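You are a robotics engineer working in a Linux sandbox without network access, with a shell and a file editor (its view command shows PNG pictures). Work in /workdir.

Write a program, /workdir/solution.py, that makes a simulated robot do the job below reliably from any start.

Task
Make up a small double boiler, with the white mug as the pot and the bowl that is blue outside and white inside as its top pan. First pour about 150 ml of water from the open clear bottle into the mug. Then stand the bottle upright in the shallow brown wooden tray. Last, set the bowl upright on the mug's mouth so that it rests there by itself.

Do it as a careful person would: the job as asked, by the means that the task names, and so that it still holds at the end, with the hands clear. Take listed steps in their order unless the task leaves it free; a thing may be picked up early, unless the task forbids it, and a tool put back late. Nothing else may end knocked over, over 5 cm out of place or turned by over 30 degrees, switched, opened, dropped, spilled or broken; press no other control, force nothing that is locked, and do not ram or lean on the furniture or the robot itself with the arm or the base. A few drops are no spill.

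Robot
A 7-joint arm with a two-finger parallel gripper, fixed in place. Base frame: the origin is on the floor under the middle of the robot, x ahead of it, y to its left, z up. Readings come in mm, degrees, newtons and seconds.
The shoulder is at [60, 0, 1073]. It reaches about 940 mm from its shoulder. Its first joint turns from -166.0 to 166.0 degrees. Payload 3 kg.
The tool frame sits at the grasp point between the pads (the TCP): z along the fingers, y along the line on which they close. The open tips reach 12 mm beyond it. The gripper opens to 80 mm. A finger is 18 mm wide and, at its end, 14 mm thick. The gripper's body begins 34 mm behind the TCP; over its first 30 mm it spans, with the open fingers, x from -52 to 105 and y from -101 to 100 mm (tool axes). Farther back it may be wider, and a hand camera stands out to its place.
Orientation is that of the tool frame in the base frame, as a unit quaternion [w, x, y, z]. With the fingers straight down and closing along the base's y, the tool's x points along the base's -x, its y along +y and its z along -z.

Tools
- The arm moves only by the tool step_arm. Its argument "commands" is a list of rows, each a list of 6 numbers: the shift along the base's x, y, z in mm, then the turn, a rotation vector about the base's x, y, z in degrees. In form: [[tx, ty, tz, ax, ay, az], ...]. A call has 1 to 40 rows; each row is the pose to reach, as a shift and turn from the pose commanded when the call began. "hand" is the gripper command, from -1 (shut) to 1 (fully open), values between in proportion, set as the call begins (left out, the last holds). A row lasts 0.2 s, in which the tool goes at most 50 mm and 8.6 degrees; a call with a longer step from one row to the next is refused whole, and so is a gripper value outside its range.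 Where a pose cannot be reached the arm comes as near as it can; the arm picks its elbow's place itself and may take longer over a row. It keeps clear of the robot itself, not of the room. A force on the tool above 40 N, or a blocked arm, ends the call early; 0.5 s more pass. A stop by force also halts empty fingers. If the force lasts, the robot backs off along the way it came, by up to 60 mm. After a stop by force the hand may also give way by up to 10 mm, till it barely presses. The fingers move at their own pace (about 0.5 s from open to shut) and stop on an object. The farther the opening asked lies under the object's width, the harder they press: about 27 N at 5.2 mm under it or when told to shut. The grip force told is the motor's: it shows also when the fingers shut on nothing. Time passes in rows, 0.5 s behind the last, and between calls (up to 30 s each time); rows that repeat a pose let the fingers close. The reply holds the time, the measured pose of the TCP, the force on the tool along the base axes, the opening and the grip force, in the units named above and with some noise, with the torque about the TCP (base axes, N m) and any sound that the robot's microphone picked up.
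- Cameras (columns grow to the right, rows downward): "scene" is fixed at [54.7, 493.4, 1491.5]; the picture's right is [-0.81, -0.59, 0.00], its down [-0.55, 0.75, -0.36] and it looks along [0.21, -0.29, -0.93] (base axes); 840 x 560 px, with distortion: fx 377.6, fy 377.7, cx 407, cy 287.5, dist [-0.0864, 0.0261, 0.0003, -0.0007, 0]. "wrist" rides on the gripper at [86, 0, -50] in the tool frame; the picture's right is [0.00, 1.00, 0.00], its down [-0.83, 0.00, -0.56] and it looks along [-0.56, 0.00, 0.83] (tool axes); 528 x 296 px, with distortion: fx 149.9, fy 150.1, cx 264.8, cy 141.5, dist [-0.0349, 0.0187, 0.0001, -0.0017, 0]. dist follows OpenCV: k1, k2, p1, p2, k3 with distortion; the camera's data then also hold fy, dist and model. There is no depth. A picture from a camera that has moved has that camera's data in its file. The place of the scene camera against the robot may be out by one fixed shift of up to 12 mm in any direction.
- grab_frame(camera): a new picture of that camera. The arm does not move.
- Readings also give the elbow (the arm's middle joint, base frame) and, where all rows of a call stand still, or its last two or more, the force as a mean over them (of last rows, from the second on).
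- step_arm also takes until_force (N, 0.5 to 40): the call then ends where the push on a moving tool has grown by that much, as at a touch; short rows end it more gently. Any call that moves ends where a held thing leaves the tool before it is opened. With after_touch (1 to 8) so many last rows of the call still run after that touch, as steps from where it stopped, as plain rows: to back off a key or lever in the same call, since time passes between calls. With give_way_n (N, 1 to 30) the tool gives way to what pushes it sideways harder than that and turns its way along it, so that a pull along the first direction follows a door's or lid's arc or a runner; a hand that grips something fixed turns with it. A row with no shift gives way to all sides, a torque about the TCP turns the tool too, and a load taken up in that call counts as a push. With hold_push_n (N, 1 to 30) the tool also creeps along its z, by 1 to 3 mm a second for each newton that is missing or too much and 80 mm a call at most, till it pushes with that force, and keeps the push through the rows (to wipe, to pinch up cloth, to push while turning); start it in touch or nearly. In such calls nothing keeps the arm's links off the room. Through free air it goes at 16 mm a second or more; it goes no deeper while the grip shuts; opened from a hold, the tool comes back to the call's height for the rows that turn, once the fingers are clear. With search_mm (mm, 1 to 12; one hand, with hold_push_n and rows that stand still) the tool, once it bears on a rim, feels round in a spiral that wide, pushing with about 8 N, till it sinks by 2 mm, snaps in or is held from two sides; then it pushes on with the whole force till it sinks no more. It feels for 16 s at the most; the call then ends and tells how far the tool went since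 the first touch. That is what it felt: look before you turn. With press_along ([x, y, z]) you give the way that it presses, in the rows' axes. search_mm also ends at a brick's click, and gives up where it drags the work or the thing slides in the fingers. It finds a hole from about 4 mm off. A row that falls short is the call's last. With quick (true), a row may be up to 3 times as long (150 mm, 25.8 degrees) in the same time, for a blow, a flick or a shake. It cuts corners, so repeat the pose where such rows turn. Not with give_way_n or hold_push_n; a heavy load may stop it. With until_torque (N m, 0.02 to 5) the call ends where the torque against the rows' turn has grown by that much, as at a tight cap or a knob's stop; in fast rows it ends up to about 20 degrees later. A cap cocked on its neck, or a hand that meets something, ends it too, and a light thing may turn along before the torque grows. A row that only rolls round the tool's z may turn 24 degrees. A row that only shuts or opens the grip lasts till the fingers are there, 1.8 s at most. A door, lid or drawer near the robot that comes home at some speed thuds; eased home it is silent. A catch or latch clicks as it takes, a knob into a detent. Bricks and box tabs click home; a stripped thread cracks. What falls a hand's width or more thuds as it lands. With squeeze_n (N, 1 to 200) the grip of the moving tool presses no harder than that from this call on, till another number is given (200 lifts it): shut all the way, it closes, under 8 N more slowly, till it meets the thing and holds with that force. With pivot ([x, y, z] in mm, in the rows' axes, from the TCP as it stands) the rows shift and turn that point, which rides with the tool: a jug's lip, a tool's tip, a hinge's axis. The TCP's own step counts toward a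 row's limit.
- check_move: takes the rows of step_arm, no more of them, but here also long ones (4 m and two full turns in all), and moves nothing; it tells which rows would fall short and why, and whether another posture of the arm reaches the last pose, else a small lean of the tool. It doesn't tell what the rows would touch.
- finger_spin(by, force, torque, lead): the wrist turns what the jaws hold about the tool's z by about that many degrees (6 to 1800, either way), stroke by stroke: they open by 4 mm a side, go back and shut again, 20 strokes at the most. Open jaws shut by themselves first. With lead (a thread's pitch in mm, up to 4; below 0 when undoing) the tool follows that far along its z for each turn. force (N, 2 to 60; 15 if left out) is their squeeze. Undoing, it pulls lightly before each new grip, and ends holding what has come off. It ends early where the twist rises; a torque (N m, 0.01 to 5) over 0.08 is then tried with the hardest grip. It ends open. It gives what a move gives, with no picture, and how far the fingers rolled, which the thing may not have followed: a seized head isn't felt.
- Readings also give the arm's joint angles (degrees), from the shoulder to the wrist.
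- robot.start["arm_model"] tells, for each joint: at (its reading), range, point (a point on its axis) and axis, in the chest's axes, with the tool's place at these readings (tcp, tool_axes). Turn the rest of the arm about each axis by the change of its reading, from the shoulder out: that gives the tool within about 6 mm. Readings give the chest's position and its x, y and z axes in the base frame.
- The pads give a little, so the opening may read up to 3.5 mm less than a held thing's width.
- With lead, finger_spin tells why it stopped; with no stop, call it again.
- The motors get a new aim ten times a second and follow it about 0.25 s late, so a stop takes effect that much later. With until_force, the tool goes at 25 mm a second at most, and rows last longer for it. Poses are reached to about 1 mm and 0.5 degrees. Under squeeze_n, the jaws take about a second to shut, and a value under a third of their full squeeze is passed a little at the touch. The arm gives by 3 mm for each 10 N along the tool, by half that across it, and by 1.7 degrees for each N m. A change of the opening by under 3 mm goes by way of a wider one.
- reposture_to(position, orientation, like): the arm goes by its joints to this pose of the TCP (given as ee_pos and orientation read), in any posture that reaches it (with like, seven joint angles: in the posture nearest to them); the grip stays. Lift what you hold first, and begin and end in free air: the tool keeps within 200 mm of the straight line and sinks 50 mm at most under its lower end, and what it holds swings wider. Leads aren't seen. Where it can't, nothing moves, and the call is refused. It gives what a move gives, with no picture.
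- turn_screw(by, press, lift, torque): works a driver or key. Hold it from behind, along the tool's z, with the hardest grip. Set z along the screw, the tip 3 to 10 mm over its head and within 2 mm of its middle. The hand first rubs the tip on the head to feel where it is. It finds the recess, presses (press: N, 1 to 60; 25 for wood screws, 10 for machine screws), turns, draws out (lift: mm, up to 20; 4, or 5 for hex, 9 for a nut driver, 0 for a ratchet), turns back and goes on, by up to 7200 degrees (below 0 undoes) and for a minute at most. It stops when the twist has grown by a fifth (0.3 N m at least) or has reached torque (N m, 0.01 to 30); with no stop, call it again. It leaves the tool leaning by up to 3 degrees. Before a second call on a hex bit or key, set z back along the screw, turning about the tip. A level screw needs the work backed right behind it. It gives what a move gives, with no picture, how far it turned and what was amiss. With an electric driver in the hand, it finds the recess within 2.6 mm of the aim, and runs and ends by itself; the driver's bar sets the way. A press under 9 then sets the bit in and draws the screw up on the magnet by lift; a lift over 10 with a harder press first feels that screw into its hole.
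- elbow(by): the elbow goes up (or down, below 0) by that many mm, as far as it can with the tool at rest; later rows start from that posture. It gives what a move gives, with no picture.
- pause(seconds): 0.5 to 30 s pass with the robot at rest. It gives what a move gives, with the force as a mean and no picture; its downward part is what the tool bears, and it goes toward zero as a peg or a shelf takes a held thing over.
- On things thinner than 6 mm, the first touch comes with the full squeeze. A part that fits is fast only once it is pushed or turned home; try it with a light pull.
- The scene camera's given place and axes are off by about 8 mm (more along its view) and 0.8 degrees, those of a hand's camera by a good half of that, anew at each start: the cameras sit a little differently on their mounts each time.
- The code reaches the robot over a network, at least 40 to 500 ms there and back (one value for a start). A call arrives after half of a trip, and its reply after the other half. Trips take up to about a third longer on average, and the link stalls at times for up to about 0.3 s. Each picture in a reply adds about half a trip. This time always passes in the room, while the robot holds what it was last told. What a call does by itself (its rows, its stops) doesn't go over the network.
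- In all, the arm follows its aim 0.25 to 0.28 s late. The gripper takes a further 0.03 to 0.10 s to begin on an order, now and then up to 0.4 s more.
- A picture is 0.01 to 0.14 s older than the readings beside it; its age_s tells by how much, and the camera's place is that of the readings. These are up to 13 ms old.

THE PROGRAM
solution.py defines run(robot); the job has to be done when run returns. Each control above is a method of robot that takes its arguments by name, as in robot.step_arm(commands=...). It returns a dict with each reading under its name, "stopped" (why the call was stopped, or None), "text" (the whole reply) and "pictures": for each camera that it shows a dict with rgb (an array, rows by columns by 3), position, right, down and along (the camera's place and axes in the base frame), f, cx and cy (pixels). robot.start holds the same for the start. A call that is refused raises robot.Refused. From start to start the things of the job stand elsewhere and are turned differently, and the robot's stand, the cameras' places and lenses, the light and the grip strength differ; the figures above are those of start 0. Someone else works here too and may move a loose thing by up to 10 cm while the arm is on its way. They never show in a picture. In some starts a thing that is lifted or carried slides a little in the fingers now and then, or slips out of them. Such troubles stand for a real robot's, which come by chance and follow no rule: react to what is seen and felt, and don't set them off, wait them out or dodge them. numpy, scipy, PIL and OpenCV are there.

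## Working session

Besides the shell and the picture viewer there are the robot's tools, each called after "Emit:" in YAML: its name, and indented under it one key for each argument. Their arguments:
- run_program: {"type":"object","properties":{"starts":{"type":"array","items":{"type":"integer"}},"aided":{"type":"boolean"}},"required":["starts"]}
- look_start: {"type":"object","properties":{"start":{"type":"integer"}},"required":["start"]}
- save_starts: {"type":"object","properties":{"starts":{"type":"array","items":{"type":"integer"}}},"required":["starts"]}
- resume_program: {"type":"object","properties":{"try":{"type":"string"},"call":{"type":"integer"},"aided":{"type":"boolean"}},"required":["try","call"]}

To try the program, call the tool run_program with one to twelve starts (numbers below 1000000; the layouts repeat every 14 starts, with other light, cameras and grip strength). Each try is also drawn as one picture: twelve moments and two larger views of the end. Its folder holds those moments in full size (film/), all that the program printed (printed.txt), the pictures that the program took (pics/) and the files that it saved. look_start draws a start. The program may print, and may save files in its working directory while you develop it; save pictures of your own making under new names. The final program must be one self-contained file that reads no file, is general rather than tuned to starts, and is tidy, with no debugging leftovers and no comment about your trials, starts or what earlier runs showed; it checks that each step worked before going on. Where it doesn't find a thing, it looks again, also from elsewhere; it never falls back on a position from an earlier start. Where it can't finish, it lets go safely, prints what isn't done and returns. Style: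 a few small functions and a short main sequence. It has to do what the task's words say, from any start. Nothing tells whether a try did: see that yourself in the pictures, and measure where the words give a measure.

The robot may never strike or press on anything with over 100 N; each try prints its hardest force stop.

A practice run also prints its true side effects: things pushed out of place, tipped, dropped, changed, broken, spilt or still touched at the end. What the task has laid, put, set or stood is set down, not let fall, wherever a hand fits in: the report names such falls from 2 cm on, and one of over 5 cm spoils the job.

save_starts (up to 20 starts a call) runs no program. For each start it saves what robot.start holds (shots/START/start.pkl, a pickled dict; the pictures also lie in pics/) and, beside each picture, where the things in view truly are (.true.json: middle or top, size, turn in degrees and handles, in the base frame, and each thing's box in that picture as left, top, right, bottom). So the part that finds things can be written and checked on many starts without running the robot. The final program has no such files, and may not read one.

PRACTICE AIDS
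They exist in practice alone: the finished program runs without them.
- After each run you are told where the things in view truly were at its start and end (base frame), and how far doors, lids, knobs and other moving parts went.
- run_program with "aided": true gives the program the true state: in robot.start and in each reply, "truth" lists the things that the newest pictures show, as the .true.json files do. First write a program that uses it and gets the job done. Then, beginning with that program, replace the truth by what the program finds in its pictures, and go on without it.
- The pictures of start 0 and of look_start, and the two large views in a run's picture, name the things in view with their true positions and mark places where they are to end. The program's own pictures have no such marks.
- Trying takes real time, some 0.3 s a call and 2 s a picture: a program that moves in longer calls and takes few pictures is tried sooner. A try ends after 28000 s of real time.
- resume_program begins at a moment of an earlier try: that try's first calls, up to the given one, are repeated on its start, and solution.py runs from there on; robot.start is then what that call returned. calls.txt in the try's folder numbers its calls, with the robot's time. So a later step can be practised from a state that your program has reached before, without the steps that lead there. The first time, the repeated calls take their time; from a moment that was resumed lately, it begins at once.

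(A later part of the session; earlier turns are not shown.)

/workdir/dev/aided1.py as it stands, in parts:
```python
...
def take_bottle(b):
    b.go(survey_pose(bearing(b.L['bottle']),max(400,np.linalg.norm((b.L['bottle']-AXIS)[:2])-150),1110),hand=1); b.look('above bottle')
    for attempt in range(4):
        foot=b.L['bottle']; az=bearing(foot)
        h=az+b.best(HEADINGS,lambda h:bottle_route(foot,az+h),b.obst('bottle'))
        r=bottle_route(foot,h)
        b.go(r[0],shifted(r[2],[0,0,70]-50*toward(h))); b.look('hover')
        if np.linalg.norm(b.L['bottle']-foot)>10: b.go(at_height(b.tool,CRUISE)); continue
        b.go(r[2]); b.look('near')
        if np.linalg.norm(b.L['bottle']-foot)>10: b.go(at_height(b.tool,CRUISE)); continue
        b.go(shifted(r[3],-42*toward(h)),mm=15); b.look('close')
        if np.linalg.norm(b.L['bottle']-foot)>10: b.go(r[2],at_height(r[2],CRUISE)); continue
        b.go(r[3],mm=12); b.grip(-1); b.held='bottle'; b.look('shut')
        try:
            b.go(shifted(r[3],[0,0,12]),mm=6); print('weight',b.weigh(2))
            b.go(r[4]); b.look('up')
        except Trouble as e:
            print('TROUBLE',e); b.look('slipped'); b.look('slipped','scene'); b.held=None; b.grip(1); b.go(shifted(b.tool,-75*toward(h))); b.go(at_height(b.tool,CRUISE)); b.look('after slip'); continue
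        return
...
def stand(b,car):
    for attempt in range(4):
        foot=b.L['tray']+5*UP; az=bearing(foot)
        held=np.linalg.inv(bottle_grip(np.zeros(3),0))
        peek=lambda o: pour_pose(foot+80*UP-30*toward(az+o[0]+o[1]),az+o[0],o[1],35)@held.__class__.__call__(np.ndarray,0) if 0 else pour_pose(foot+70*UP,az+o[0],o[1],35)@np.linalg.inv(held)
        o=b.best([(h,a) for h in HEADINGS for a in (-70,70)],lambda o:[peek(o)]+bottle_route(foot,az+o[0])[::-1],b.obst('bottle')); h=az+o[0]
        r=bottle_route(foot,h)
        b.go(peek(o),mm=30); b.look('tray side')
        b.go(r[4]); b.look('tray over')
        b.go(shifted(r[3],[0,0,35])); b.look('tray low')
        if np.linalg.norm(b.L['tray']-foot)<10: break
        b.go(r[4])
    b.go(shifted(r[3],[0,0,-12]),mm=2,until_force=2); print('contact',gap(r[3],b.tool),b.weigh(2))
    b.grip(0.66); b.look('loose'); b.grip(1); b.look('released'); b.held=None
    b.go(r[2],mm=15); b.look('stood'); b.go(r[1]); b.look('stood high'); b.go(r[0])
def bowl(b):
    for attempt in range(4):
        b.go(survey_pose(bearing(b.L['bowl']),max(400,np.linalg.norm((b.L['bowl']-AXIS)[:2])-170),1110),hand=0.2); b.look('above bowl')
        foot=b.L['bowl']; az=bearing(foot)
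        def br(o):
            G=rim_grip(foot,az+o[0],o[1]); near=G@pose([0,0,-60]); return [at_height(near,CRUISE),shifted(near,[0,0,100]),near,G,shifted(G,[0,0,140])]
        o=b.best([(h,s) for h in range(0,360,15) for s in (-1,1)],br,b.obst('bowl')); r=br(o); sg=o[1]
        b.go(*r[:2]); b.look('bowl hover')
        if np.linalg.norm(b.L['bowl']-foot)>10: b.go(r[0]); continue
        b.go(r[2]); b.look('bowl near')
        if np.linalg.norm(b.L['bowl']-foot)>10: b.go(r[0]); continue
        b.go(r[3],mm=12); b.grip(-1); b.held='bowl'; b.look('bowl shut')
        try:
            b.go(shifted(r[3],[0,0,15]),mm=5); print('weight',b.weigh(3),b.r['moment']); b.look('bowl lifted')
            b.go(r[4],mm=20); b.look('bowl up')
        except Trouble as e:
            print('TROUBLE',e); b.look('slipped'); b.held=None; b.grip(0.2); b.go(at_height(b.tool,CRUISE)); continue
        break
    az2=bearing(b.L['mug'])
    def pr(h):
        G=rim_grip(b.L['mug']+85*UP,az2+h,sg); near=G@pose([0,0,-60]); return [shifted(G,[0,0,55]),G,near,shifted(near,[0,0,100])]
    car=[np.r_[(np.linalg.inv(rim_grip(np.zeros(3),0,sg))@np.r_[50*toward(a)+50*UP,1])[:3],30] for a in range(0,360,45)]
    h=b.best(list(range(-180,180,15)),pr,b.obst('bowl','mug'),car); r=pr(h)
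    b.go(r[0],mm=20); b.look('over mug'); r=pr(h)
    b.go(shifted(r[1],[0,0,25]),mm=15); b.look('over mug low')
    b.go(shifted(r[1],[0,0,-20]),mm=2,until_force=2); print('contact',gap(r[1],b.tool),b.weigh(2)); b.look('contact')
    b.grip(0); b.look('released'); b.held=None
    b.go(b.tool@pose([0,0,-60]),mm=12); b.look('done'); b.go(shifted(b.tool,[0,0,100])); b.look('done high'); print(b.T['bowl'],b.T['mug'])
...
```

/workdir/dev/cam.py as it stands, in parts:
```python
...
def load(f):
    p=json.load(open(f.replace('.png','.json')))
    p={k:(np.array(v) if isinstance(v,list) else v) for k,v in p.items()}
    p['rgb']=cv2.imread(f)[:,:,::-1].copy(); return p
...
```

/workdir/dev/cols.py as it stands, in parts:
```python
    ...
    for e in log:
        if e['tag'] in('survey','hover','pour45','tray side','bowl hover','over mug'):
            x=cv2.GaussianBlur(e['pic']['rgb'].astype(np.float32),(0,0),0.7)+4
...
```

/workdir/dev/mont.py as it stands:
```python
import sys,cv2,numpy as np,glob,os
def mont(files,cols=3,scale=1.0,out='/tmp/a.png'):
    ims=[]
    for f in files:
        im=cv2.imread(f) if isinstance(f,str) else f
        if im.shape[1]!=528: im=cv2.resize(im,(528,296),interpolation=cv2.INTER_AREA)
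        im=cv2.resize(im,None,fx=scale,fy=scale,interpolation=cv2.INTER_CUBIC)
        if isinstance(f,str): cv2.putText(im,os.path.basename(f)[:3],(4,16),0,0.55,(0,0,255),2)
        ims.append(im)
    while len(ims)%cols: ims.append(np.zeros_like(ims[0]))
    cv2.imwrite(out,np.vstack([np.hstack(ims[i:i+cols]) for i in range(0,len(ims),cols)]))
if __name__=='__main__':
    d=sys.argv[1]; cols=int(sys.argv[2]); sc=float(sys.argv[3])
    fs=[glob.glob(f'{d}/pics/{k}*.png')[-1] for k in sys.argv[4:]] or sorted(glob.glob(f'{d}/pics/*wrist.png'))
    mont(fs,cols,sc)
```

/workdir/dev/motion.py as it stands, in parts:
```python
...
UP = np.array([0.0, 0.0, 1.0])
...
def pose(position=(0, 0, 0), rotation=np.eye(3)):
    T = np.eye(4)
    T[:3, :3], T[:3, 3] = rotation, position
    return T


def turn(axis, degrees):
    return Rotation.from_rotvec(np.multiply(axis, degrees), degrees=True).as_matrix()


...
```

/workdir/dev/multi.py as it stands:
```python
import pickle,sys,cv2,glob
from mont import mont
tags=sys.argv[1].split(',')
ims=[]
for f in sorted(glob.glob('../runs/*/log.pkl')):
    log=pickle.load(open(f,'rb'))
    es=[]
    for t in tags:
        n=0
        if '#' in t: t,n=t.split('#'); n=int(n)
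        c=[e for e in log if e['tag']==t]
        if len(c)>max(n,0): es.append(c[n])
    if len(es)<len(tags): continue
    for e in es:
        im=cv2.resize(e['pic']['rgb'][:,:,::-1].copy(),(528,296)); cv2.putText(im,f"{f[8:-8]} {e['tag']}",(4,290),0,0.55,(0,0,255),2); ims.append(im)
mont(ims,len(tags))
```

View /tmp/a.png

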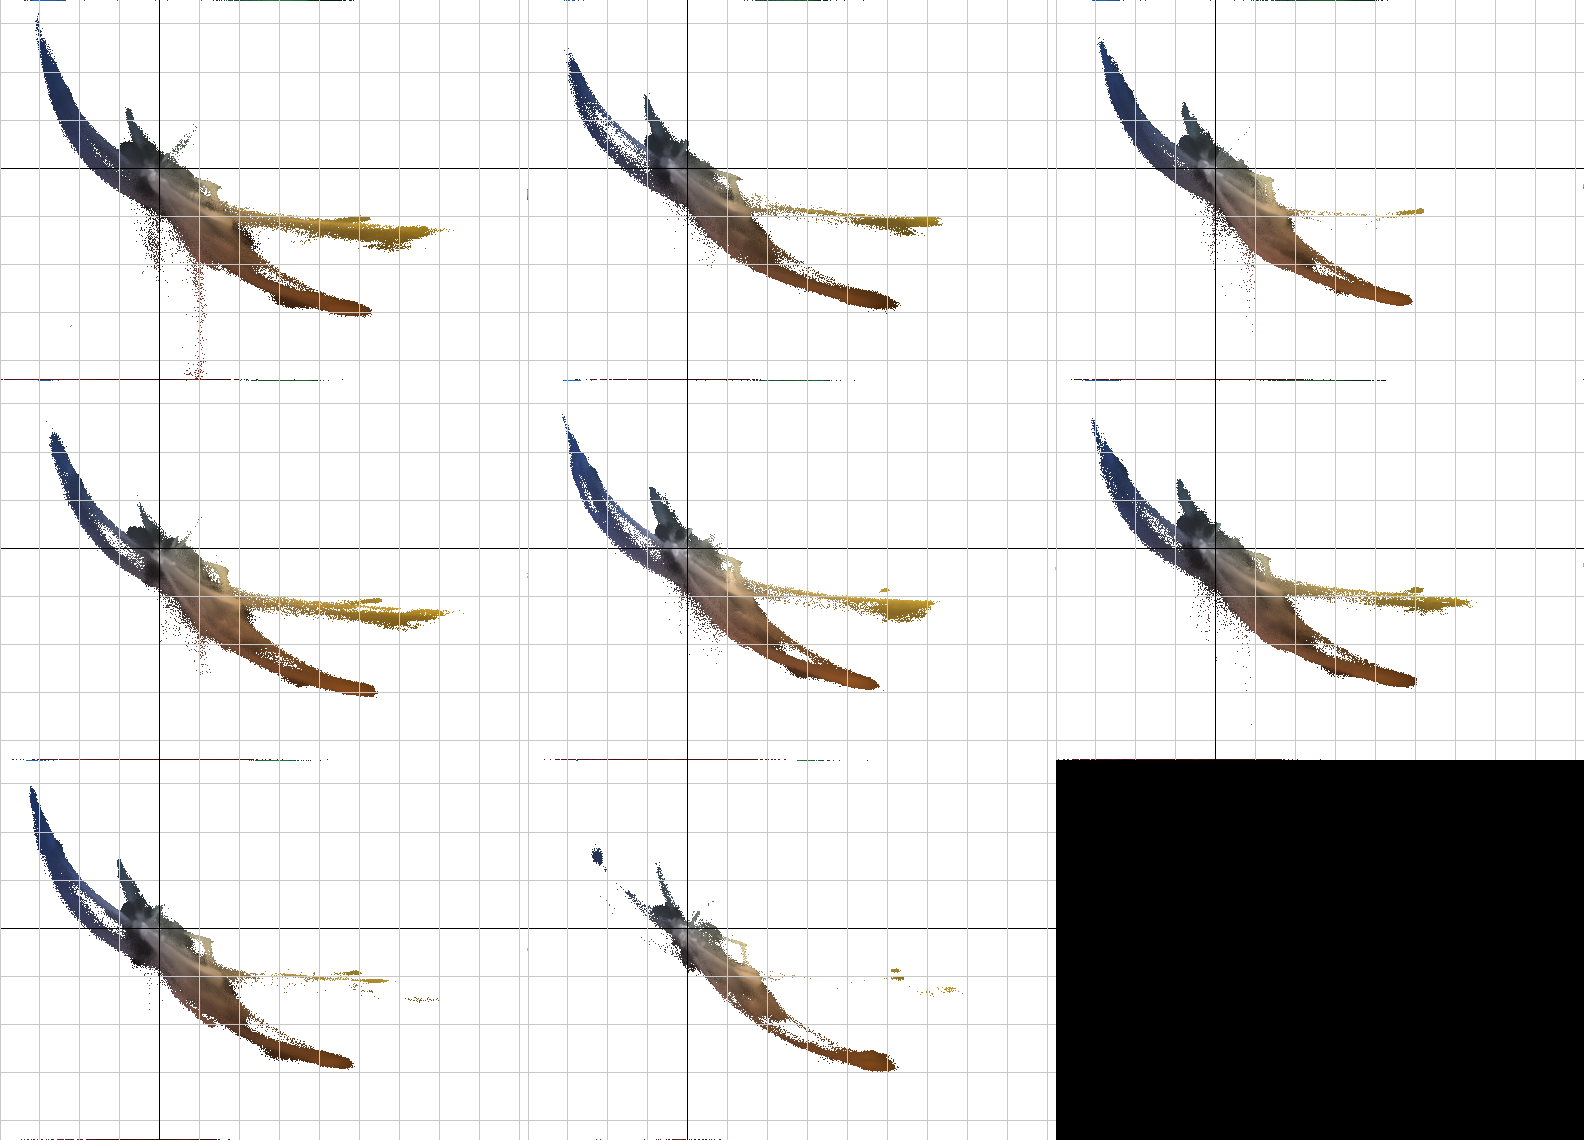

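```bash
cd /workdir/dev; cat > maps.py <<'E'
import pickle,glob,cv2,numpy as np,sys
def colours(rgb):
    r,g,b=np.log(cv2.GaussianBlur(rgb.astype(np.float32),(0,0),0.6)+4).transpose(2,0,1)
    red,warm=r-g,g-b
    desk=(abs(red-0.2)<0.08)&(abs(warm-0.33)<0.15)&(g>4.5)
    red,warm,g=(x-np.median(x[desk]) for x in (red,warm,g))
    m=dict(pale=-(red+warm)/0.3,blue=-(warm+0.35)/0.2,brown=np.minimum((red-0.5*warm)/0.1,(0.5-warm)/0.2),yellow=(warm-2*np.maximum(red,-0.03)-0.05)/0.4)
    return {k:np.clip(v,0,1) for k,v in m.items()}
if __name__=='__main__':
    rows=[]
    for a in sys.argv[1:]:
        r,i=a.split(':'); e=pickle.load(open(f'../runs/{r}/log.pkl','rb'))[int(i)]
        c=colours(e['pic']['rgb'])
        rows.append(np.hstack([e['pic']['rgb'][:,:,::-1],(np.dstack([c['pale'],c['pale']*(1-c['blue']),c['pale']*(1-c['blue'])])*255).astype(np.uint8),(np.dstack([0*c['pale'],c['yellow'],c['brown']])*255).astype(np.uint8)]))
    cv2.imwrite('/tmp/a.png',np.vstack(rows))
E
python maps.py 008_start3:1 008_start3:5 008_start3:11 008_start13:2 008_start13:28 005_start2:2 008_start5:32
```

```text
(no output)
```

View /tmp/a.png

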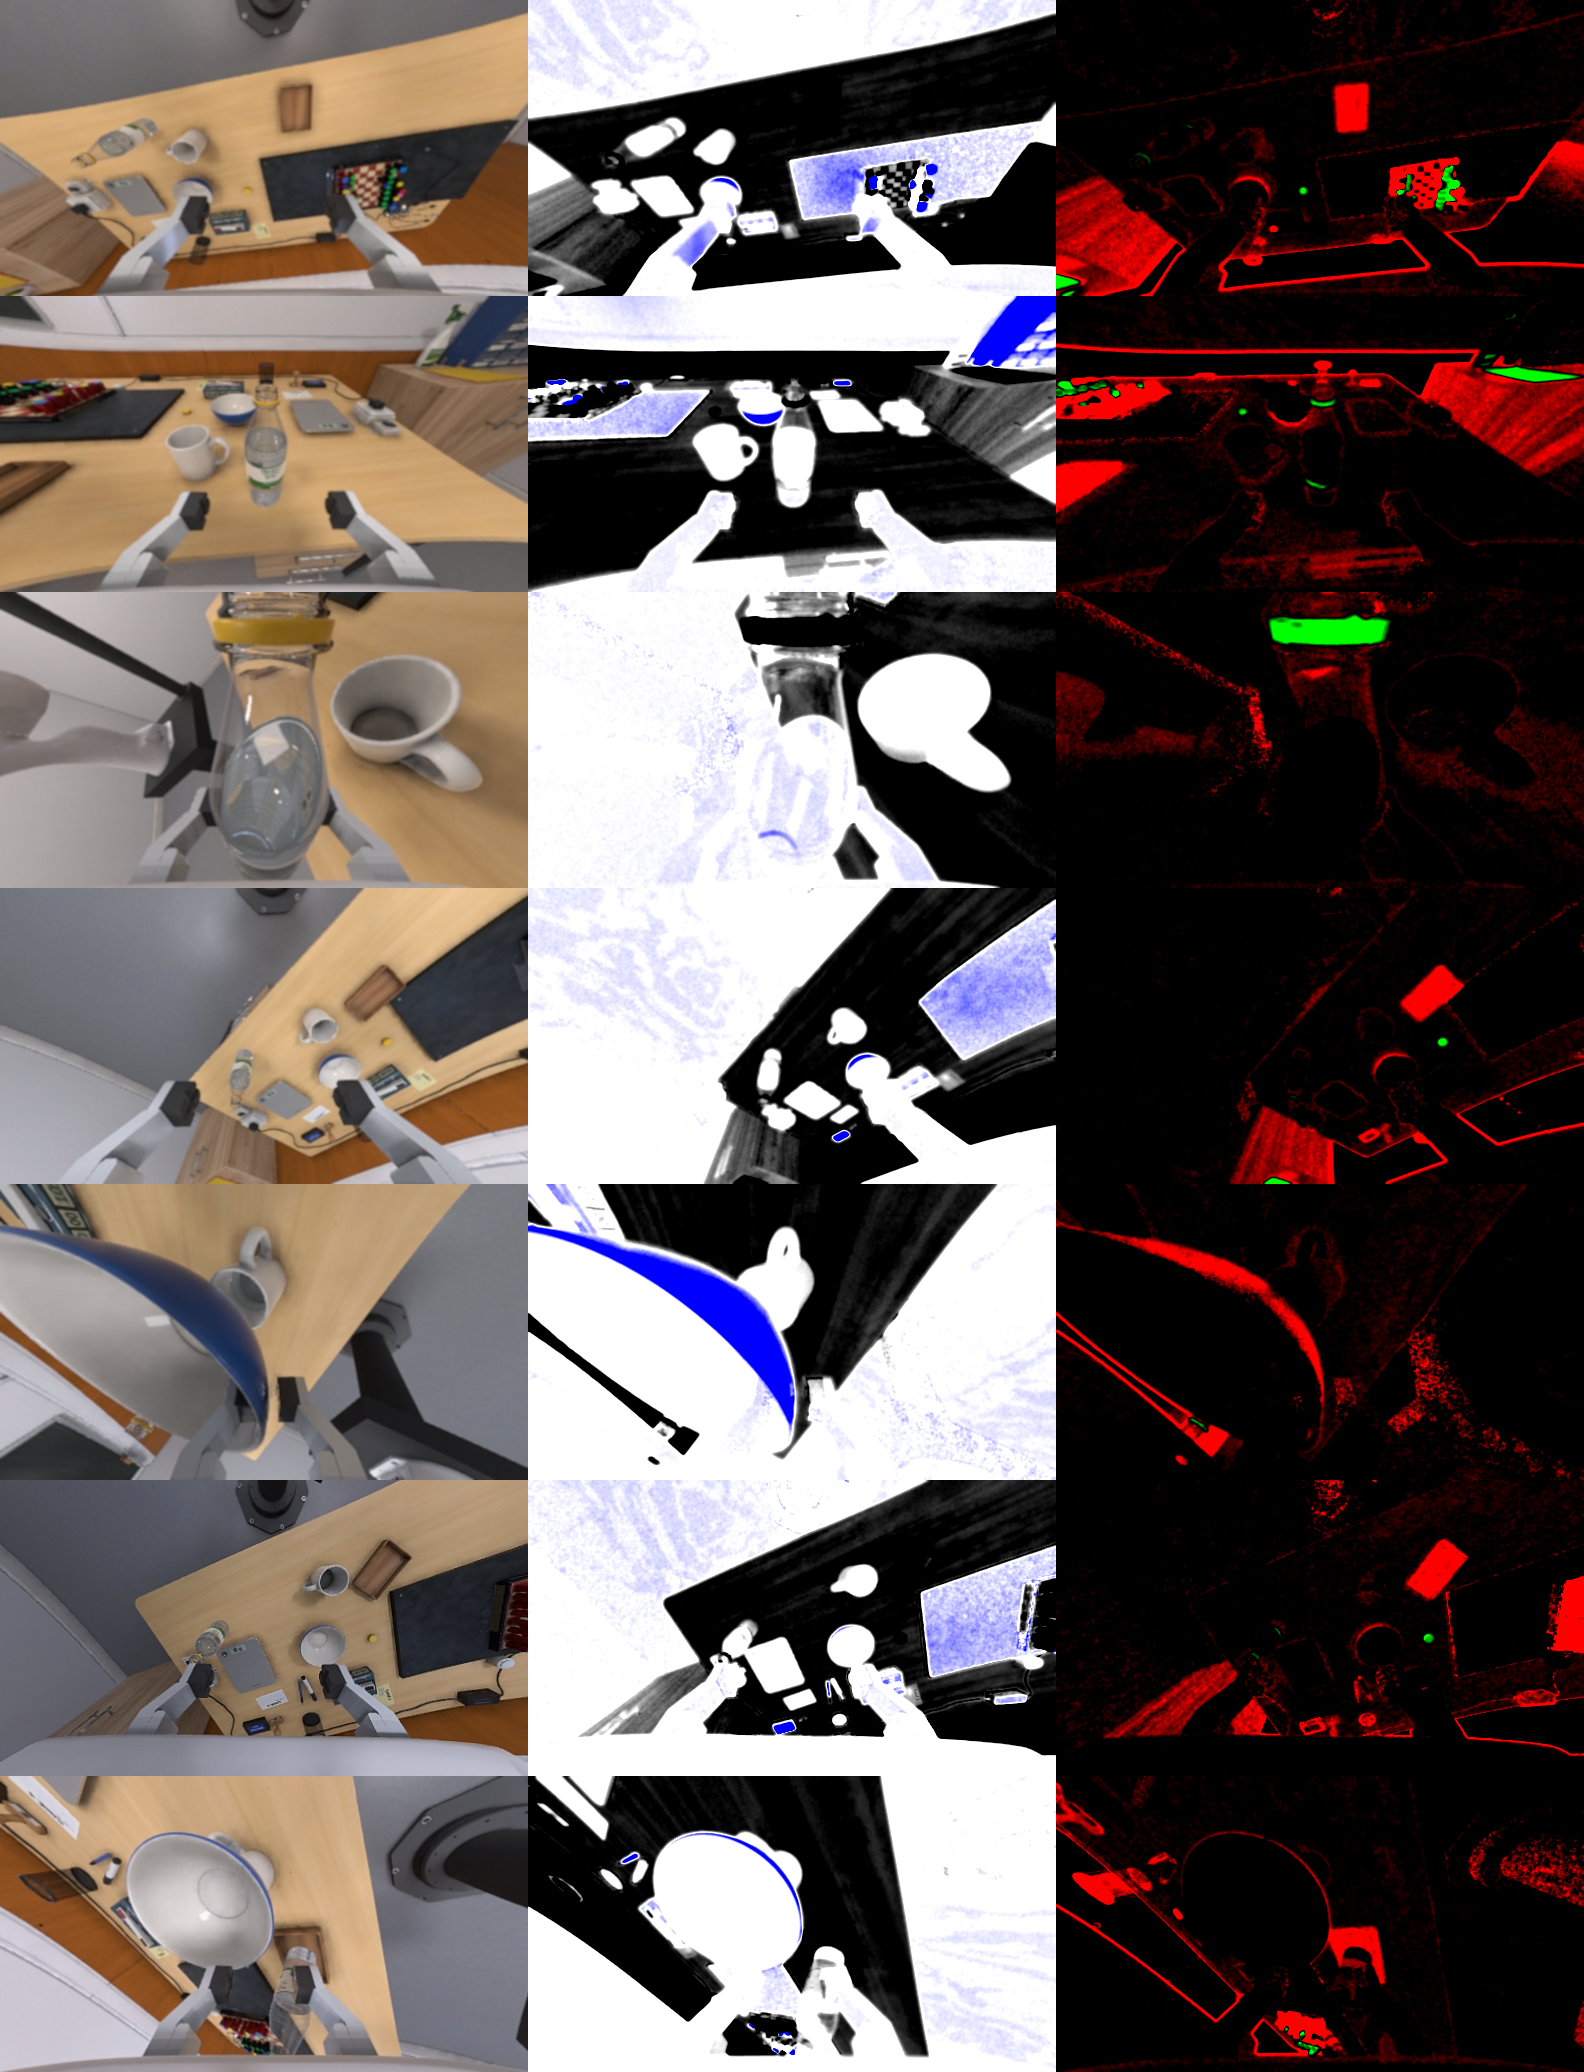

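```bash
cd /workdir/dev
cat > pads.py <<'E'
import pickle,glob,cv2,numpy as np
np.set_printoptions(precision=1,suppress=True,linewidth=200)
for f in sorted(glob.glob('../runs/*/log.pkl')):
    log=pickle.load(open(f,'rb'))
    m=np.max([cv2.GaussianBlur(e['pic']['rgb'].astype(np.float32).max(2),(0,0),0.7) for e in log if e['tag']=='survey'],0)
    out=[]
    for th in (0.4,0.5,0.6):
        d=cv2.morphologyEx((m<th*np.median(m[170:240,150:380])).astype(np.uint8),cv2.MORPH_OPEN,np.ones((7,7)))
        n,lab,st,ce=cv2.connectedComponentsWithStats(d)
        k=[i for i in range(1,n) if st[i,4]>200 and 150<ce[i,1]<260 and 130<ce[i,0]<400]
        k.sort(key=lambda i:ce[i,0])
        out.append((ce[k].ravel(),st[k,4]))
    print(f[8:-8],*[f'{a} {b}' for a,b in out])
E
python pads.py
```

```text
005_start1 [194.6 211.3 340.7 209.9] [799 775] [194.4 211.2 340.6 210.8] [848 849] [194.4 211.4 340.5 210.7] [896 898]
005_start2 [201.2 198.4 330.  195.3] [563 395] [201.2 200.  331.3 200.9] [655 645] [201.2 200.  331.3 201. ] [679 667]
008_start13 [181.  215.1 351.9 213.3] [1166 1128] [180.9 215.2 351.7 213.9] [1221 1221] [181.  215.2 351.8 214. ] [1295 1289]
008_start3 [195.2 214.2 339.  211.1] [721 610] [195.1 214.6 339.3 213.3] [790 785] [195.  214.4 339.3 213.8] [843 835]
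008_start5 [189.5 207.3 334.1 205.3] [754 655] [189.5 207.6 334.4 207.6] [834 790] [189.4 208.  334.3 207.9] [876 842]
008_start7 [196.2 212.8 353.7 209.8] [931 906] [196.3 212.6 354.1 211.5] [ 985 1062] [196.2 212.9 352.4 215.3] [1027 1337]
008_start8 [192.  205.9 343.2 203.3] [874 786] [192.  205.5 343.4 205.6] [917 934] [192.  205.9 343.3 205.6] [976 975]
008_start9 [196.4 206.7 333.2 206.5] [649 629] [196.6 206.8 333.1 206.6] [705 692] [196.5 206.7 333.2 206.6] [748 725]
```

```bash
cd /workdir/dev; cat > vision.py <<'E'
import cv2
import numpy as np
from scipy.optimize import minimize
from motion import *


def lathe(*profile):
    """Points on a body of revolution, from (radius, height) pairs."""
    a = np.linspace(0, 2 * np.pi, 32, endpoint=False)
    return np.vstack([np.c_[r * np.cos(a), r * np.sin(a), z + 0 * a] for r, z in profile])


def box(xs, ys, zs):
    return np.array([(x, y, z) for x in xs for y in ys for z in zs], float)


def moved(T, points):
    return points @ T[:3, :3].T + T[:3, 3]


RING = lathe((16, 195), (16, 201))
RIM = lathe((74.5, 67))
SHAPES = {
    "bottle": [(lathe((27, 2), (32, 14), (32, 85)), "pale"), (RING, "yellow")],
    "mug": [(lathe((33, 0), (38, 8), (39, 95)), "white")],
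    "bowl": [(lathe((33, 0), (52, 18), (66, 38), (75, 67)), "pale"), (RIM, "white")],
    "tray": [(box((-75, 75), (-50, 50), (0, 22)), "brown")],
}
FINGER = np.vstack([box((-12, 12), (-4, 16), (14, -12)), box((-16, 16), (20, 50), (-36,))])
PALM = box((-50, 36), (-100, 100), (-33,))
PAD = 10


def colour_maps(rgb):
    """How well each pixel shows each colour, from 0 to 1, judged against the desk's own wood."""
    r, g, b = np.log(rgb.astype(np.float32) + 4).transpose(2, 0, 1)
    red, warm = r - g, g - b
    desk = (abs(red - 0.2) < 0.08) & (abs(warm - 0.33) < 0.15) & (g > 4.5)
    red, warm, light = (x - (np.median(x[desk]) if desk.sum() > 2000 else usual) for x, usual in ((red, 0.2), (warm, 0.3), (g, 5.0)))
    pale = -(red + warm) / 0.35
    maps = dict(pale=pale,
                white=np.minimum.reduce([pale, (warm + 0.6) / 0.2, (light + 1.0) / 0.5]),
                brown=np.minimum((red - 0.5 * warm) / 0.1, (0.5 - warm) / 0.2),
                yellow=(warm - 2 * np.maximum(red, -0.03) - 0.05) / 0.4)
    return {name: np.clip(m, 0, 1) for name, m in maps.items()}


class View:
    """A wrist picture without its distortion, as colour maps that are blank where the hand hides the room."""

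    def __init__(self, picture, tool, width, mount):
        self.tool = tool
        self.axes = np.array([picture[k] for k in ("right", "down", "along")])
        self.eye = picture["position"] + mount @ self.axes
        self.focal, self.centre = np.array([picture["f"], picture["fy"]]), np.array([picture["cx"], picture["cy"]]) + PAD
        lens = [np.array([[self.focal[0], 0, c[0]], [0, self.focal[1], c[1]], [0, 0, 1]]) for c in (self.centre - PAD, self.centre)]
        rows, columns = picture["rgb"].shape[:2]
        warp = cv2.initUndistortRectifyMap(lens[0], np.array(picture["dist"]), None, lens[1], (columns + 2 * PAD, rows + 2 * PAD), cv2.CV_32F)
        self.rgb = cv2.remap(picture["rgb"], *warp, cv2.INTER_LINEAR)
        self.maps = {name: cv2.remap(m, *warp, cv2.INTER_LINEAR, borderValue=np.nan) for name, m in colour_maps(picture["rgb"]).items()}
        for part in (PALM, FINGER + (0, width / 2, 0), (FINGER + (0, width / 2, 0)) * (1, -1, 1)):
            self.blank(moved(tool, part))

    def project(self, points):
        c = (points - self.eye) @ self.axes.T
        return (self.centre + self.focal * c[..., :2] / np.maximum(c[..., 2:], 5)).astype(np.float32)

    def blank(self, points):
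        hull = cv2.convexHull(self.project(points)).round().astype(np.int32)
        hidden = cv2.fillConvexPoly(np.zeros(self.maps["pale"].shape, np.uint8), hull, 1) > 0
        for m in self.maps.values():
            m[hidden] = np.nan

    def sample(self, colour, pixels):
        return cv2.remap(self.maps[colour], pixels.astype(np.float32), None, cv2.INTER_LINEAR, borderValue=np.nan)

    def contrast(self, points, colour):
        """How much more of the colour lies just inside the outline of the points than outside it, and the share in sight."""
        hull = cv2.convexHull(self.project(points))[:, 0]
        loop = np.r_[hull, hull[:1]] @ (1, 1j)
        arc = np.r_[0, np.cumsum(abs(np.diff(loop)))]
        edge = np.interp(np.arange(-1, 65) / 64 * arc[-1], arc, loop, period=arc[-1])
        outward = np.exp(1j * np.angle(edge[2:] - edge[:-2])) * -1j
        steps = np.maximum(cv2.contourArea(hull) / arc[-1], 1.5) ** np.array([0, 0.33, 0.67, 1])
        probes = edge[1:-1] + outward * np.r_[-steps, steps][:, None]
        values = self.sample(colour, np.dstack([probes.real, probes.imag]))
        jumps = values[:4] - values[4:]
        return np.nansum(jumps) / jumps.size, np.isfinite(jumps).mean()


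def match(views, parts, T):
    """The mean contrast of a shape at the pose T over the views, and the mean share in sight."""
    return np.mean([view.contrast(moved(T, points), colour) for view in views for points, colour in parts], 0)


def refine(views, parts, T, free):
    """Fit a pose by shifts (0 to 2) along and turns (3 to 5) about its own axes."""
    def varied(x):
        d = np.zeros(6)
        d[list(free)] = x
        return T @ pose(d[:3], turn(d[3:], 1))
    simplex = 6 * np.eye(len(free) + 1)[:, 1:] - 2
    return varied(minimize(lambda x: -match(views, parts, varied(x))[0], simplex[0], method="Nelder-Mead",
                           options=dict(initial_simplex=simplex, xatol=0.1, fatol=1e-4)).x)
E
cat > data.py <<'E'
import pickle,glob,os
from vision import *
np.set_printoptions(precision=1,suppress=True,linewidth=220)
def logs(pat='*'):
    for f in sorted(glob.glob(f'../runs/{pat}/log.pkl')):
        yield f[8:-8],pickle.load(open(f,'rb'))
def truth(e,k):
    t=e['truth'][k]
    if k=='tray': return pose([*t.get('top',t.get('centre'))[:2],740],turn(UP,t['yaw']))
    z=t['centre'][2]-{'bottle':106.5,'mug':47.5,'bowl':34}[k]
    if abs(z-740)<1.1: z=740
    return pose([*e['L'][k][:2],z])
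def draw(v,parts,T,size=300,pad=14,T2=None):
    uv=np.vstack([v.project(moved(T,p)) for p,c in parts]); lo=np.maximum(uv.min(0)-pad,0); hi=np.minimum(uv.max(0)+pad,[548,316])
    s=size/max((hi-lo).max(),10); mid=(lo+hi)/2
    Mx=np.array([[s,0,size/2-s*mid[0]],[0,s,size/2-s*mid[1]]])
    rgb=v.rgb[:,:,::-1].copy(); h=np.isnan(v.maps['pale']); rgb[h]=rgb[h]*0.6+np.array([0,60,0])
    im=cv2.warpAffine(rgb,Mx,(size,size),flags=cv2.INTER_CUBIC)
    for TT,col in ((T2,(0,255,0)),(T,(0,0,255))):
      if TT is None: continue
      for p,c in parts:
        u=cv2.convexHull(v.project(moved(TT,p)))[:,0]
        cv2.polylines(im,[(np.clip((u-mid)*s+size/2,-3000,3000)*16).astype(np.int32)],True,col,1,cv2.LINE_AA,4)
    return im
def sheet(ims,cols=5,out='/tmp/a.png'):
    while len(ims)%cols: ims.append(ims[0]*0)
    cv2.imwrite(out,np.vstack([np.hstack(ims[i:i+cols]) for i in range(0,len(ims),cols)]))
def label(im,t): cv2.putText(im,t,(3,14),0,0.45,(0,0,255),1,cv2.LINE_AA); return im
USE={'survey':['mug','bowl','tray'],'above bottle':['mug','bowl'],'hover':['mug','bowl'],'near':['mug'],'above bowl':['mug','bowl'],'bowl hover':['bowl'],'bowl near':['bowl'],'pour45':['mug'],'tray side':['tray'],'stood high':[]}
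E
cat > truemount.py <<'E'
from data import *
import time
res={}
for name,log in logs():
    items=[]
    for e in log:
        if e['tag'] in USE and e['cam']=='wrist':
            v=View(e['pic'],e['tool'],e['width'],np.zeros(3)); v.e0,v.a0=v.eye,v.axes
            ks=[k for k in USE[e['tag']] if match([v],SHAPES[k],truth(e,k))[1]>0.5]
            items.append((v,[(SHAPES[k],truth(e,k)) for k in ks]))
    def f(x):
        s=0
        for v,th in items:
            v.eye=v.e0+x[:3]@v.a0; v.axes=turn(x[3:],0.2)@v.a0
            s+=sum(match([v],p,T)[0] for p,T in th)
        return -s
    x=np.zeros(6); t=time.time()
    for k in range(2): x=minimize(f,x,method='Nelder-Mead',options=dict(initial_simplex=x+4*np.eye(7)[:,1:],xatol=0.1,fatol=1e-3)).x
    print(name,x[:3],np.round(x[3:]*.2*100)/10,'(0.1deg)',f(np.zeros(6)),f(x),time.time()-t,flush=True); res[name]=x*[1,1,1,.2,.2,.2]
pickle.dump(res,open('mounts.pkl','wb'))
E
python truemount.py
```

```text
005_start1 [-0.8 -1.1  1.9] [-2.5  0.7 -1.7] (0.1deg) -16.01677978038788 -17.032248824834824 6.528185129165649
005_start2 [ 1.5  0.8 -8.2] [0.4 8.1 3.3] (0.1deg) -12.625290796160698 -15.262213408946991 4.0849769115448
008_start13 [ 0.2  3.6 15.8] [ 0.5  0.6 -2.1] (0.1deg) -10.212736576795578 -14.101068004965782 6.155722618103027
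008_start3 [-1.3 -3.6  1.1] [ 0.5 -3.9 -0.6] (0.1deg) -11.988654613494873 -13.064696460962296 3.653735637664795
008_start5 [ 2.1 -0.4  1.1] [ 3.1 -0.4  0. ] (0.1deg) -13.339923858642578 -14.12663009762764 3.9046242237091064
008_start7 [-5.4  1.2  8.7] [ 1.5  1.5 -0.2] (0.1deg) -12.569563016295433 -15.736133128404617 6.390049457550049
008_start8 [-0.5  4.9  5.6] [-4.7  1.9 -1.1] (0.1deg) -13.08136960864067 -14.646429538726807 4.554287910461426
008_start9 [ 1.7 -2.3 -3.5] [ 0.6  2.9 -1.3] (0.1deg) -10.007994145154953 -10.591809839010239 2.9359514713287354
```

```bash
cd /workdir/dev; cat >> data.py <<'E'
def trueview(name,e,M={}):
    if not M: M.update(pickle.load(open('mounts.pkl','rb')))
    x=M[name]; p=dict(e['pic']); a=np.array([p[k] for k in ('right','down','along')]); p['position']=p['position']+x[:3]@a
    p['right'],p['down'],p['along']=turn(x[3:],1)@a
    return View(p,e['tool'],e['width'],np.zeros(3))
E
cat > padfit.py <<'E'
from data import *
from scipy.optimize import least_squares
M=pickle.load(open('mounts.pkl','rb'))
D=[]
for name,log in logs():
    es=[e for e in log if e['tag']=='survey']
    vs=[View(e['pic'],e['tool'],e['width'],np.zeros(3)) for e in es]
    m=np.max([cv2.GaussianBlur(v.rgb.astype(np.float32).max(2),(0,0),0.7) for v in vs],0)
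    d=cv2.morphologyEx((m<0.5*np.median(m[180:250,160:390])).astype(np.uint8),cv2.MORPH_OPEN,np.ones((7,7)))
    n,lab,st,ce=cv2.connectedComponentsWithStats(d)
    k=[i for i in range(1,n) if st[i,4]>200 and 160<ce[i,1]<270 and 140<ce[i,0]<410]; k.sort(key=lambda i:ce[i,0])
    D.append((name,trueview(name,es[1]),vs[1],ce[k]))
def pr(v,p,t=np.zeros(3)):
    c=(moved(v.tool,np.array([p*[1,-1,1],p]))-v.eye)@v.axes.T-t; return v.centre+v.focal*c[:,:2]/c[:,2:]
r=least_squares(lambda p:np.concatenate([(pr(v,p)-c).ravel() for n,v,_,c in D]),[0,45,0]); print(r.x,r.fun.reshape(-1,4))
for n,v,v0,c in D:
    t=least_squares(lambda t:(pr(v0,r.x,t)-c).ravel(),[0,0,0]); print(n,t.x,M[n][:3],t.fun)
ims=[]
for name,log in logs('008_start[578]'):
    for e in log:
        for k,tags in dict(bottle=['hover','near'],mug=['near','pour45','above bowl'],bowl=['hover','bowl near'],tray=['tray side','stood high']).items():
            if e['tag'] in tags: ims.append(label(draw(trueview(name,e),SHAPES[k],truth(e,k)),name+e['tag']))
sheet(ims)
E
python padfit.py
```

```text
[ 0.8 44.2  2.1] [[-2.1 -0.4 -2.7 -0.9]
 [-1.6  0.7 -0.3  1.2]
 [-2.1 -1.7 -1.1 -1.3]
 [-1.3 -0.3 -2.  -0.1]
 [ 0.3  0.8 -1.3  0.9]
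 [ 0.3 -1.1  0.4 -0.2]
 [-2.1 -0.3 -1.9 -0.1]
 [-2.6  1.9 -2.3  2. ]]
005_start1 [-2.5 -1.7  2.4] [-0.8 -1.1  1.9] [ 0.   0.1 -0.  -0.1]
005_start2 [-0.6  1.1 -9.1] [ 1.5  0.8 -8.2] [-0.   0.5  0.  -0.5]
008_start13 [-0.9  2.7 15.4] [ 0.2  3.6 15.8] [-0.  -0.5  0.   0.5]
008_start3 [-1.5 -3.4  1.5] [-1.3 -3.6  1.1] [ 0.  -0.4 -0.   0.4]
008_start5 [1.8 1.  1.9] [ 2.1 -0.4  1.1] [ 0. -0. -0.  0.]
008_start7 [-5.5  1.1  8.6] [-5.4  1.2  8.7] [-0.  -0.4  0.   0.4]
008_start8 [-2.1  4.   5.7] [-0.5  4.9  5.6] [ 0.  -0.2 -0.   0.2]
008_start9 [-0.5 -1.  -3.7] [ 1.7 -2.3 -3.5] [ 0.  -0.1 -0.   0.1]
```

View /tmp/a.png

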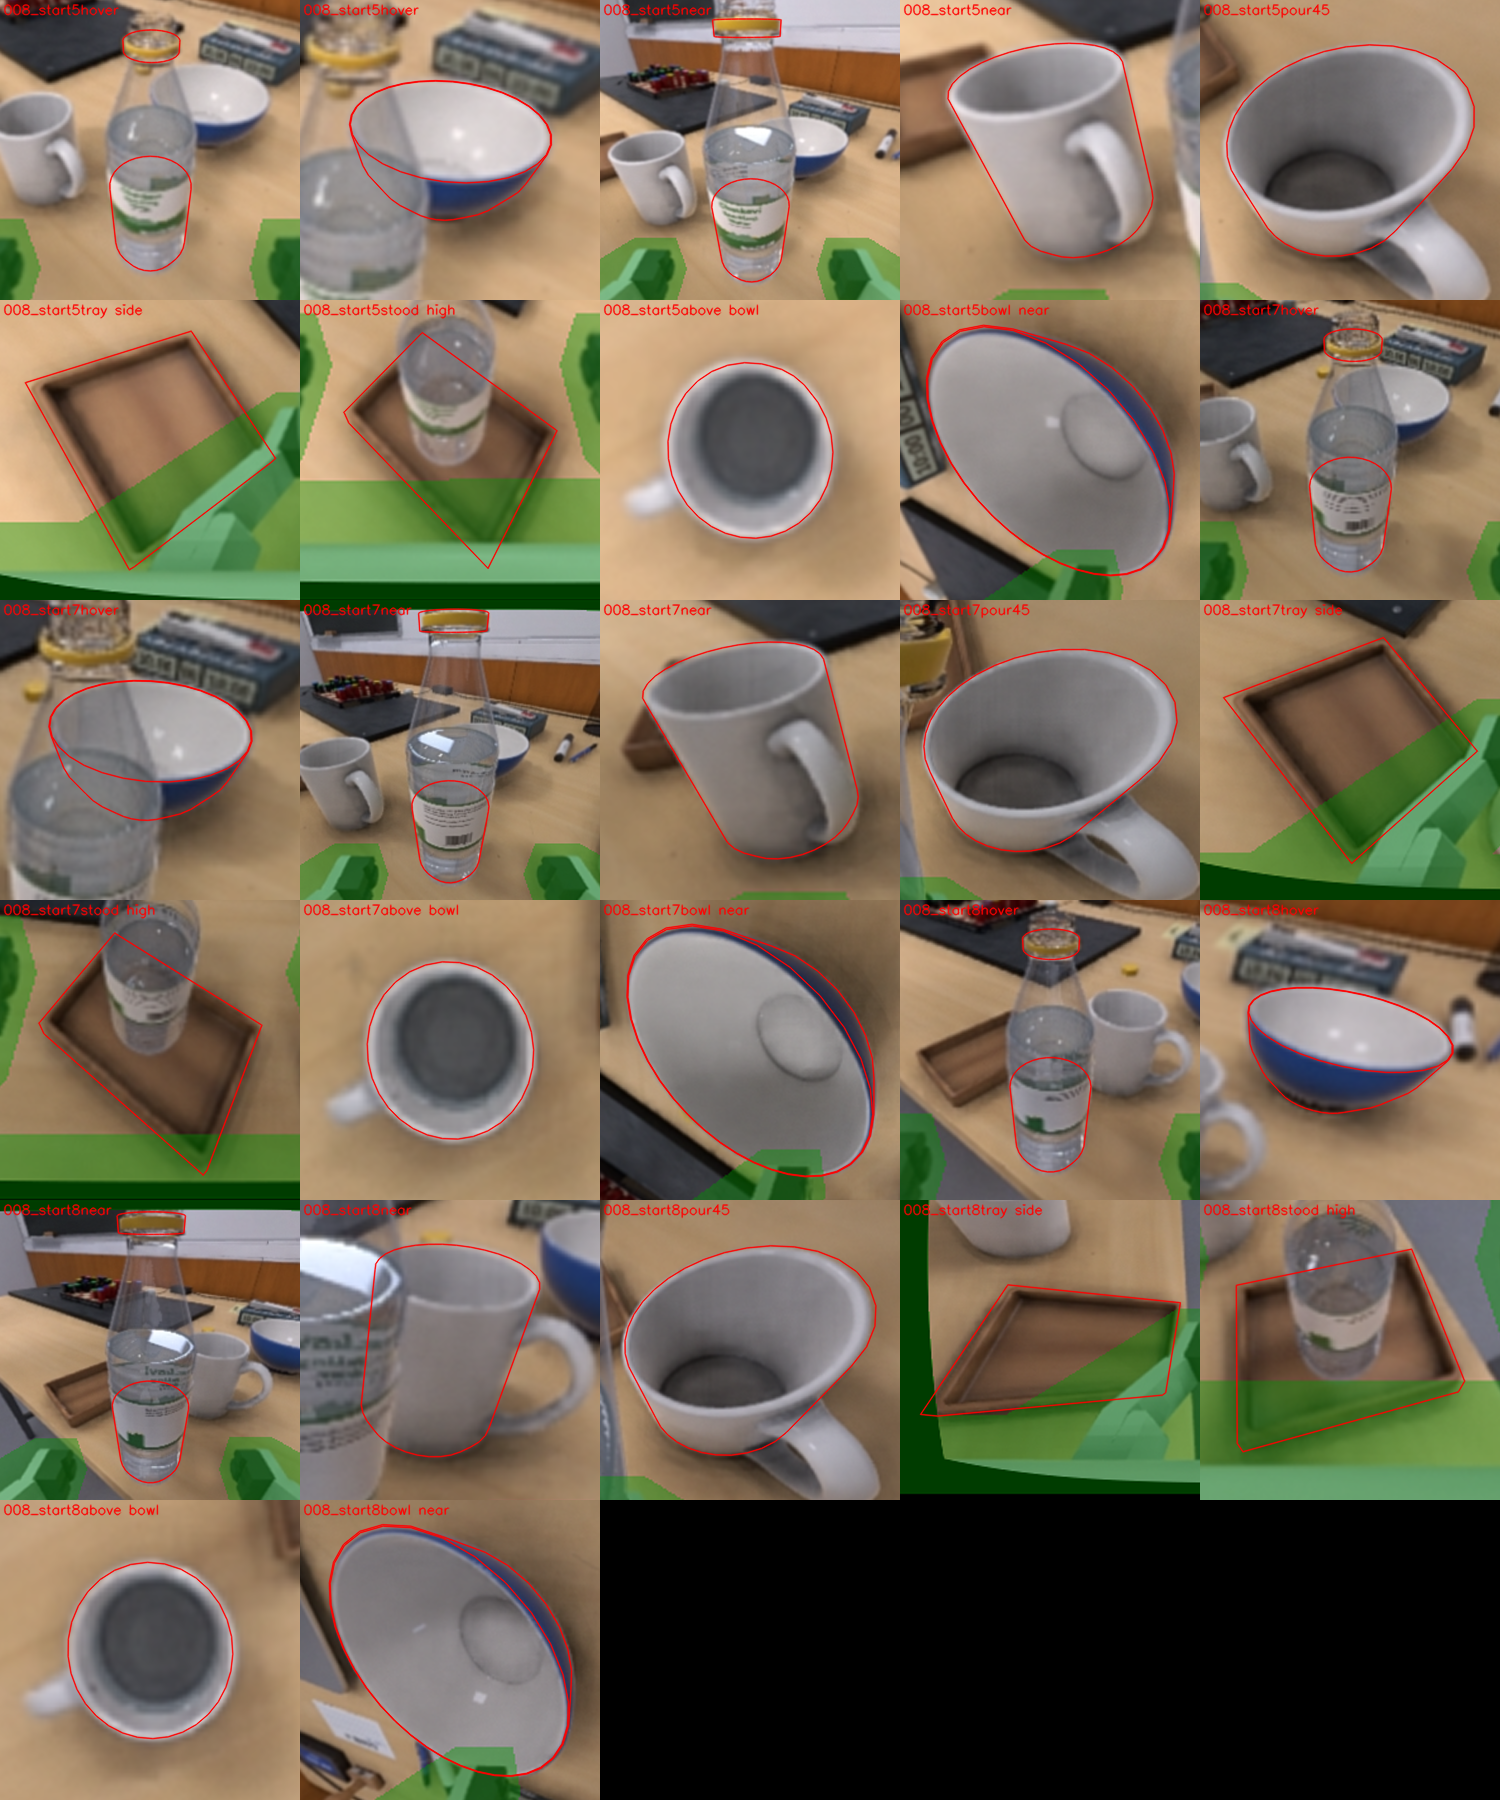

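```bash
cd /workdir/dev; cat > shapefit.py <<'E'
from data import *
import vision
def opt(k,tags,mk,x0,col):
    it=[(trueview(n,e),truth(e,k)) for n,log in logs() for e in log if e['tag'] in tags and n!='008_start9']
    f=lambda x:-np.mean([v.contrast(moved(T,mk(x)),col)[0] for v,T in it])
    x=np.array(x0,float); f0=f(x)
    for _ in range(2): x=minimize(f,x,method='Nelder-Mead',options=dict(initial_simplex=x+2*np.eye(len(x)+1)[:,1:],xatol=0.1,fatol=1e-4)).x
    print(k,x,f0,f(x),flush=True)
opt('mug',['hover','near','pour45','above bottle','above bowl'],lambda x:lathe((x[0],0),(x[1],10),(x[2],x[3])),[33,38,39,95],'white')
opt('bowl',['bowl hover','bowl near','above bowl'],lambda x:lathe((x[0],x[1])),[74.5,67],'white')
opt('bowl',['bowl hover','bowl near','above bowl','hover','near'],lambda x:lathe((x[0],0),(x[1],18),(x[2],38),(x[3],x[4])),[33,52,66,75,67],'pale')
opt('bottle',['hover','near','above bottle'],lambda x:lathe((x[0],0),(x[1],15),(x[2],85),(x[3],x[4])),[27,32,32,30,128],'pale')
opt('bottle',['stood','stood high'],lambda x:lathe((x[0],0),(x[1],15),(x[2],x[3])),[27,32,32,85],'pale')
opt('bottle',['close','near','shut'],lambda x:lathe((x[0],x[1]),(x[0],x[2])),[16,195,201],'yellow')
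opt('tray',['tray side','survey','stood high'],lambda x:box((-x[0],x[0]),(-x[1],x[1]),(x[2],x[3])),[75,50,0,22],'brown')
E
python shapefit.py
sed -i 's/^FINGER = .*/FINGER = np.vstack([box((-11, 11), (-3, 15), (13, -12)), box((-11, 11), (14, 44), (-36,))])/; s/^PALM = .*/PALM = box((-50, 28), (-100, 100), (-33,))/' vision.py
cat > masks.py <<'E'
from data import *
ims=[]
for name,log in logs('008_start[13]*'):
    for e in log:
        if e['tag'] in ('hover','bowl near','over mug'):
            v=trueview(name,e); rgb=v.rgb[:,:,::-1].copy(); h=np.isnan(v.maps['pale']); rgb[h]=rgb[h]*0.7+np.array([0,60,0]); ims.append(cv2.resize(rgb[150:,80:470],None,fx=2,fy=2))
for name,log in logs('005_start2'):
    for e in log:
        if e['tag'] in ('hover','bowl near'):
            v=trueview(name,e); rgb=v.rgb[:,:,::-1].copy(); h=np.isnan(v.maps['pale']); rgb[h]=rgb[h]*0.7+np.array([0,60,0]); ims.append(cv2.resize(rgb[150:,80:470],None,fx=2,fy=2))
sheet(ims,2)
E
python masks.py
```

```text
mug [33.6 37.8 40.4 94.4] -0.63057643 -0.6480119
bowl [74.6 68.6] -0.7326761 -0.74779457
bowl [25.  52.3 67.3 75.8 67. ] -0.6756141 -0.69166356
bottle [ 30.2  30.9  32.3  31.4 139.2] -0.58194715 -0.65318996
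bottle [ 30.1  25.2  32.9 111.8] -0.49054238 -0.6138547
bottle [ 14.1 197.  200.4] -0.23129347 -0.46770218
tray [74.1 49.2 -0.  20.1] -0.5147767 -0.52746993
```

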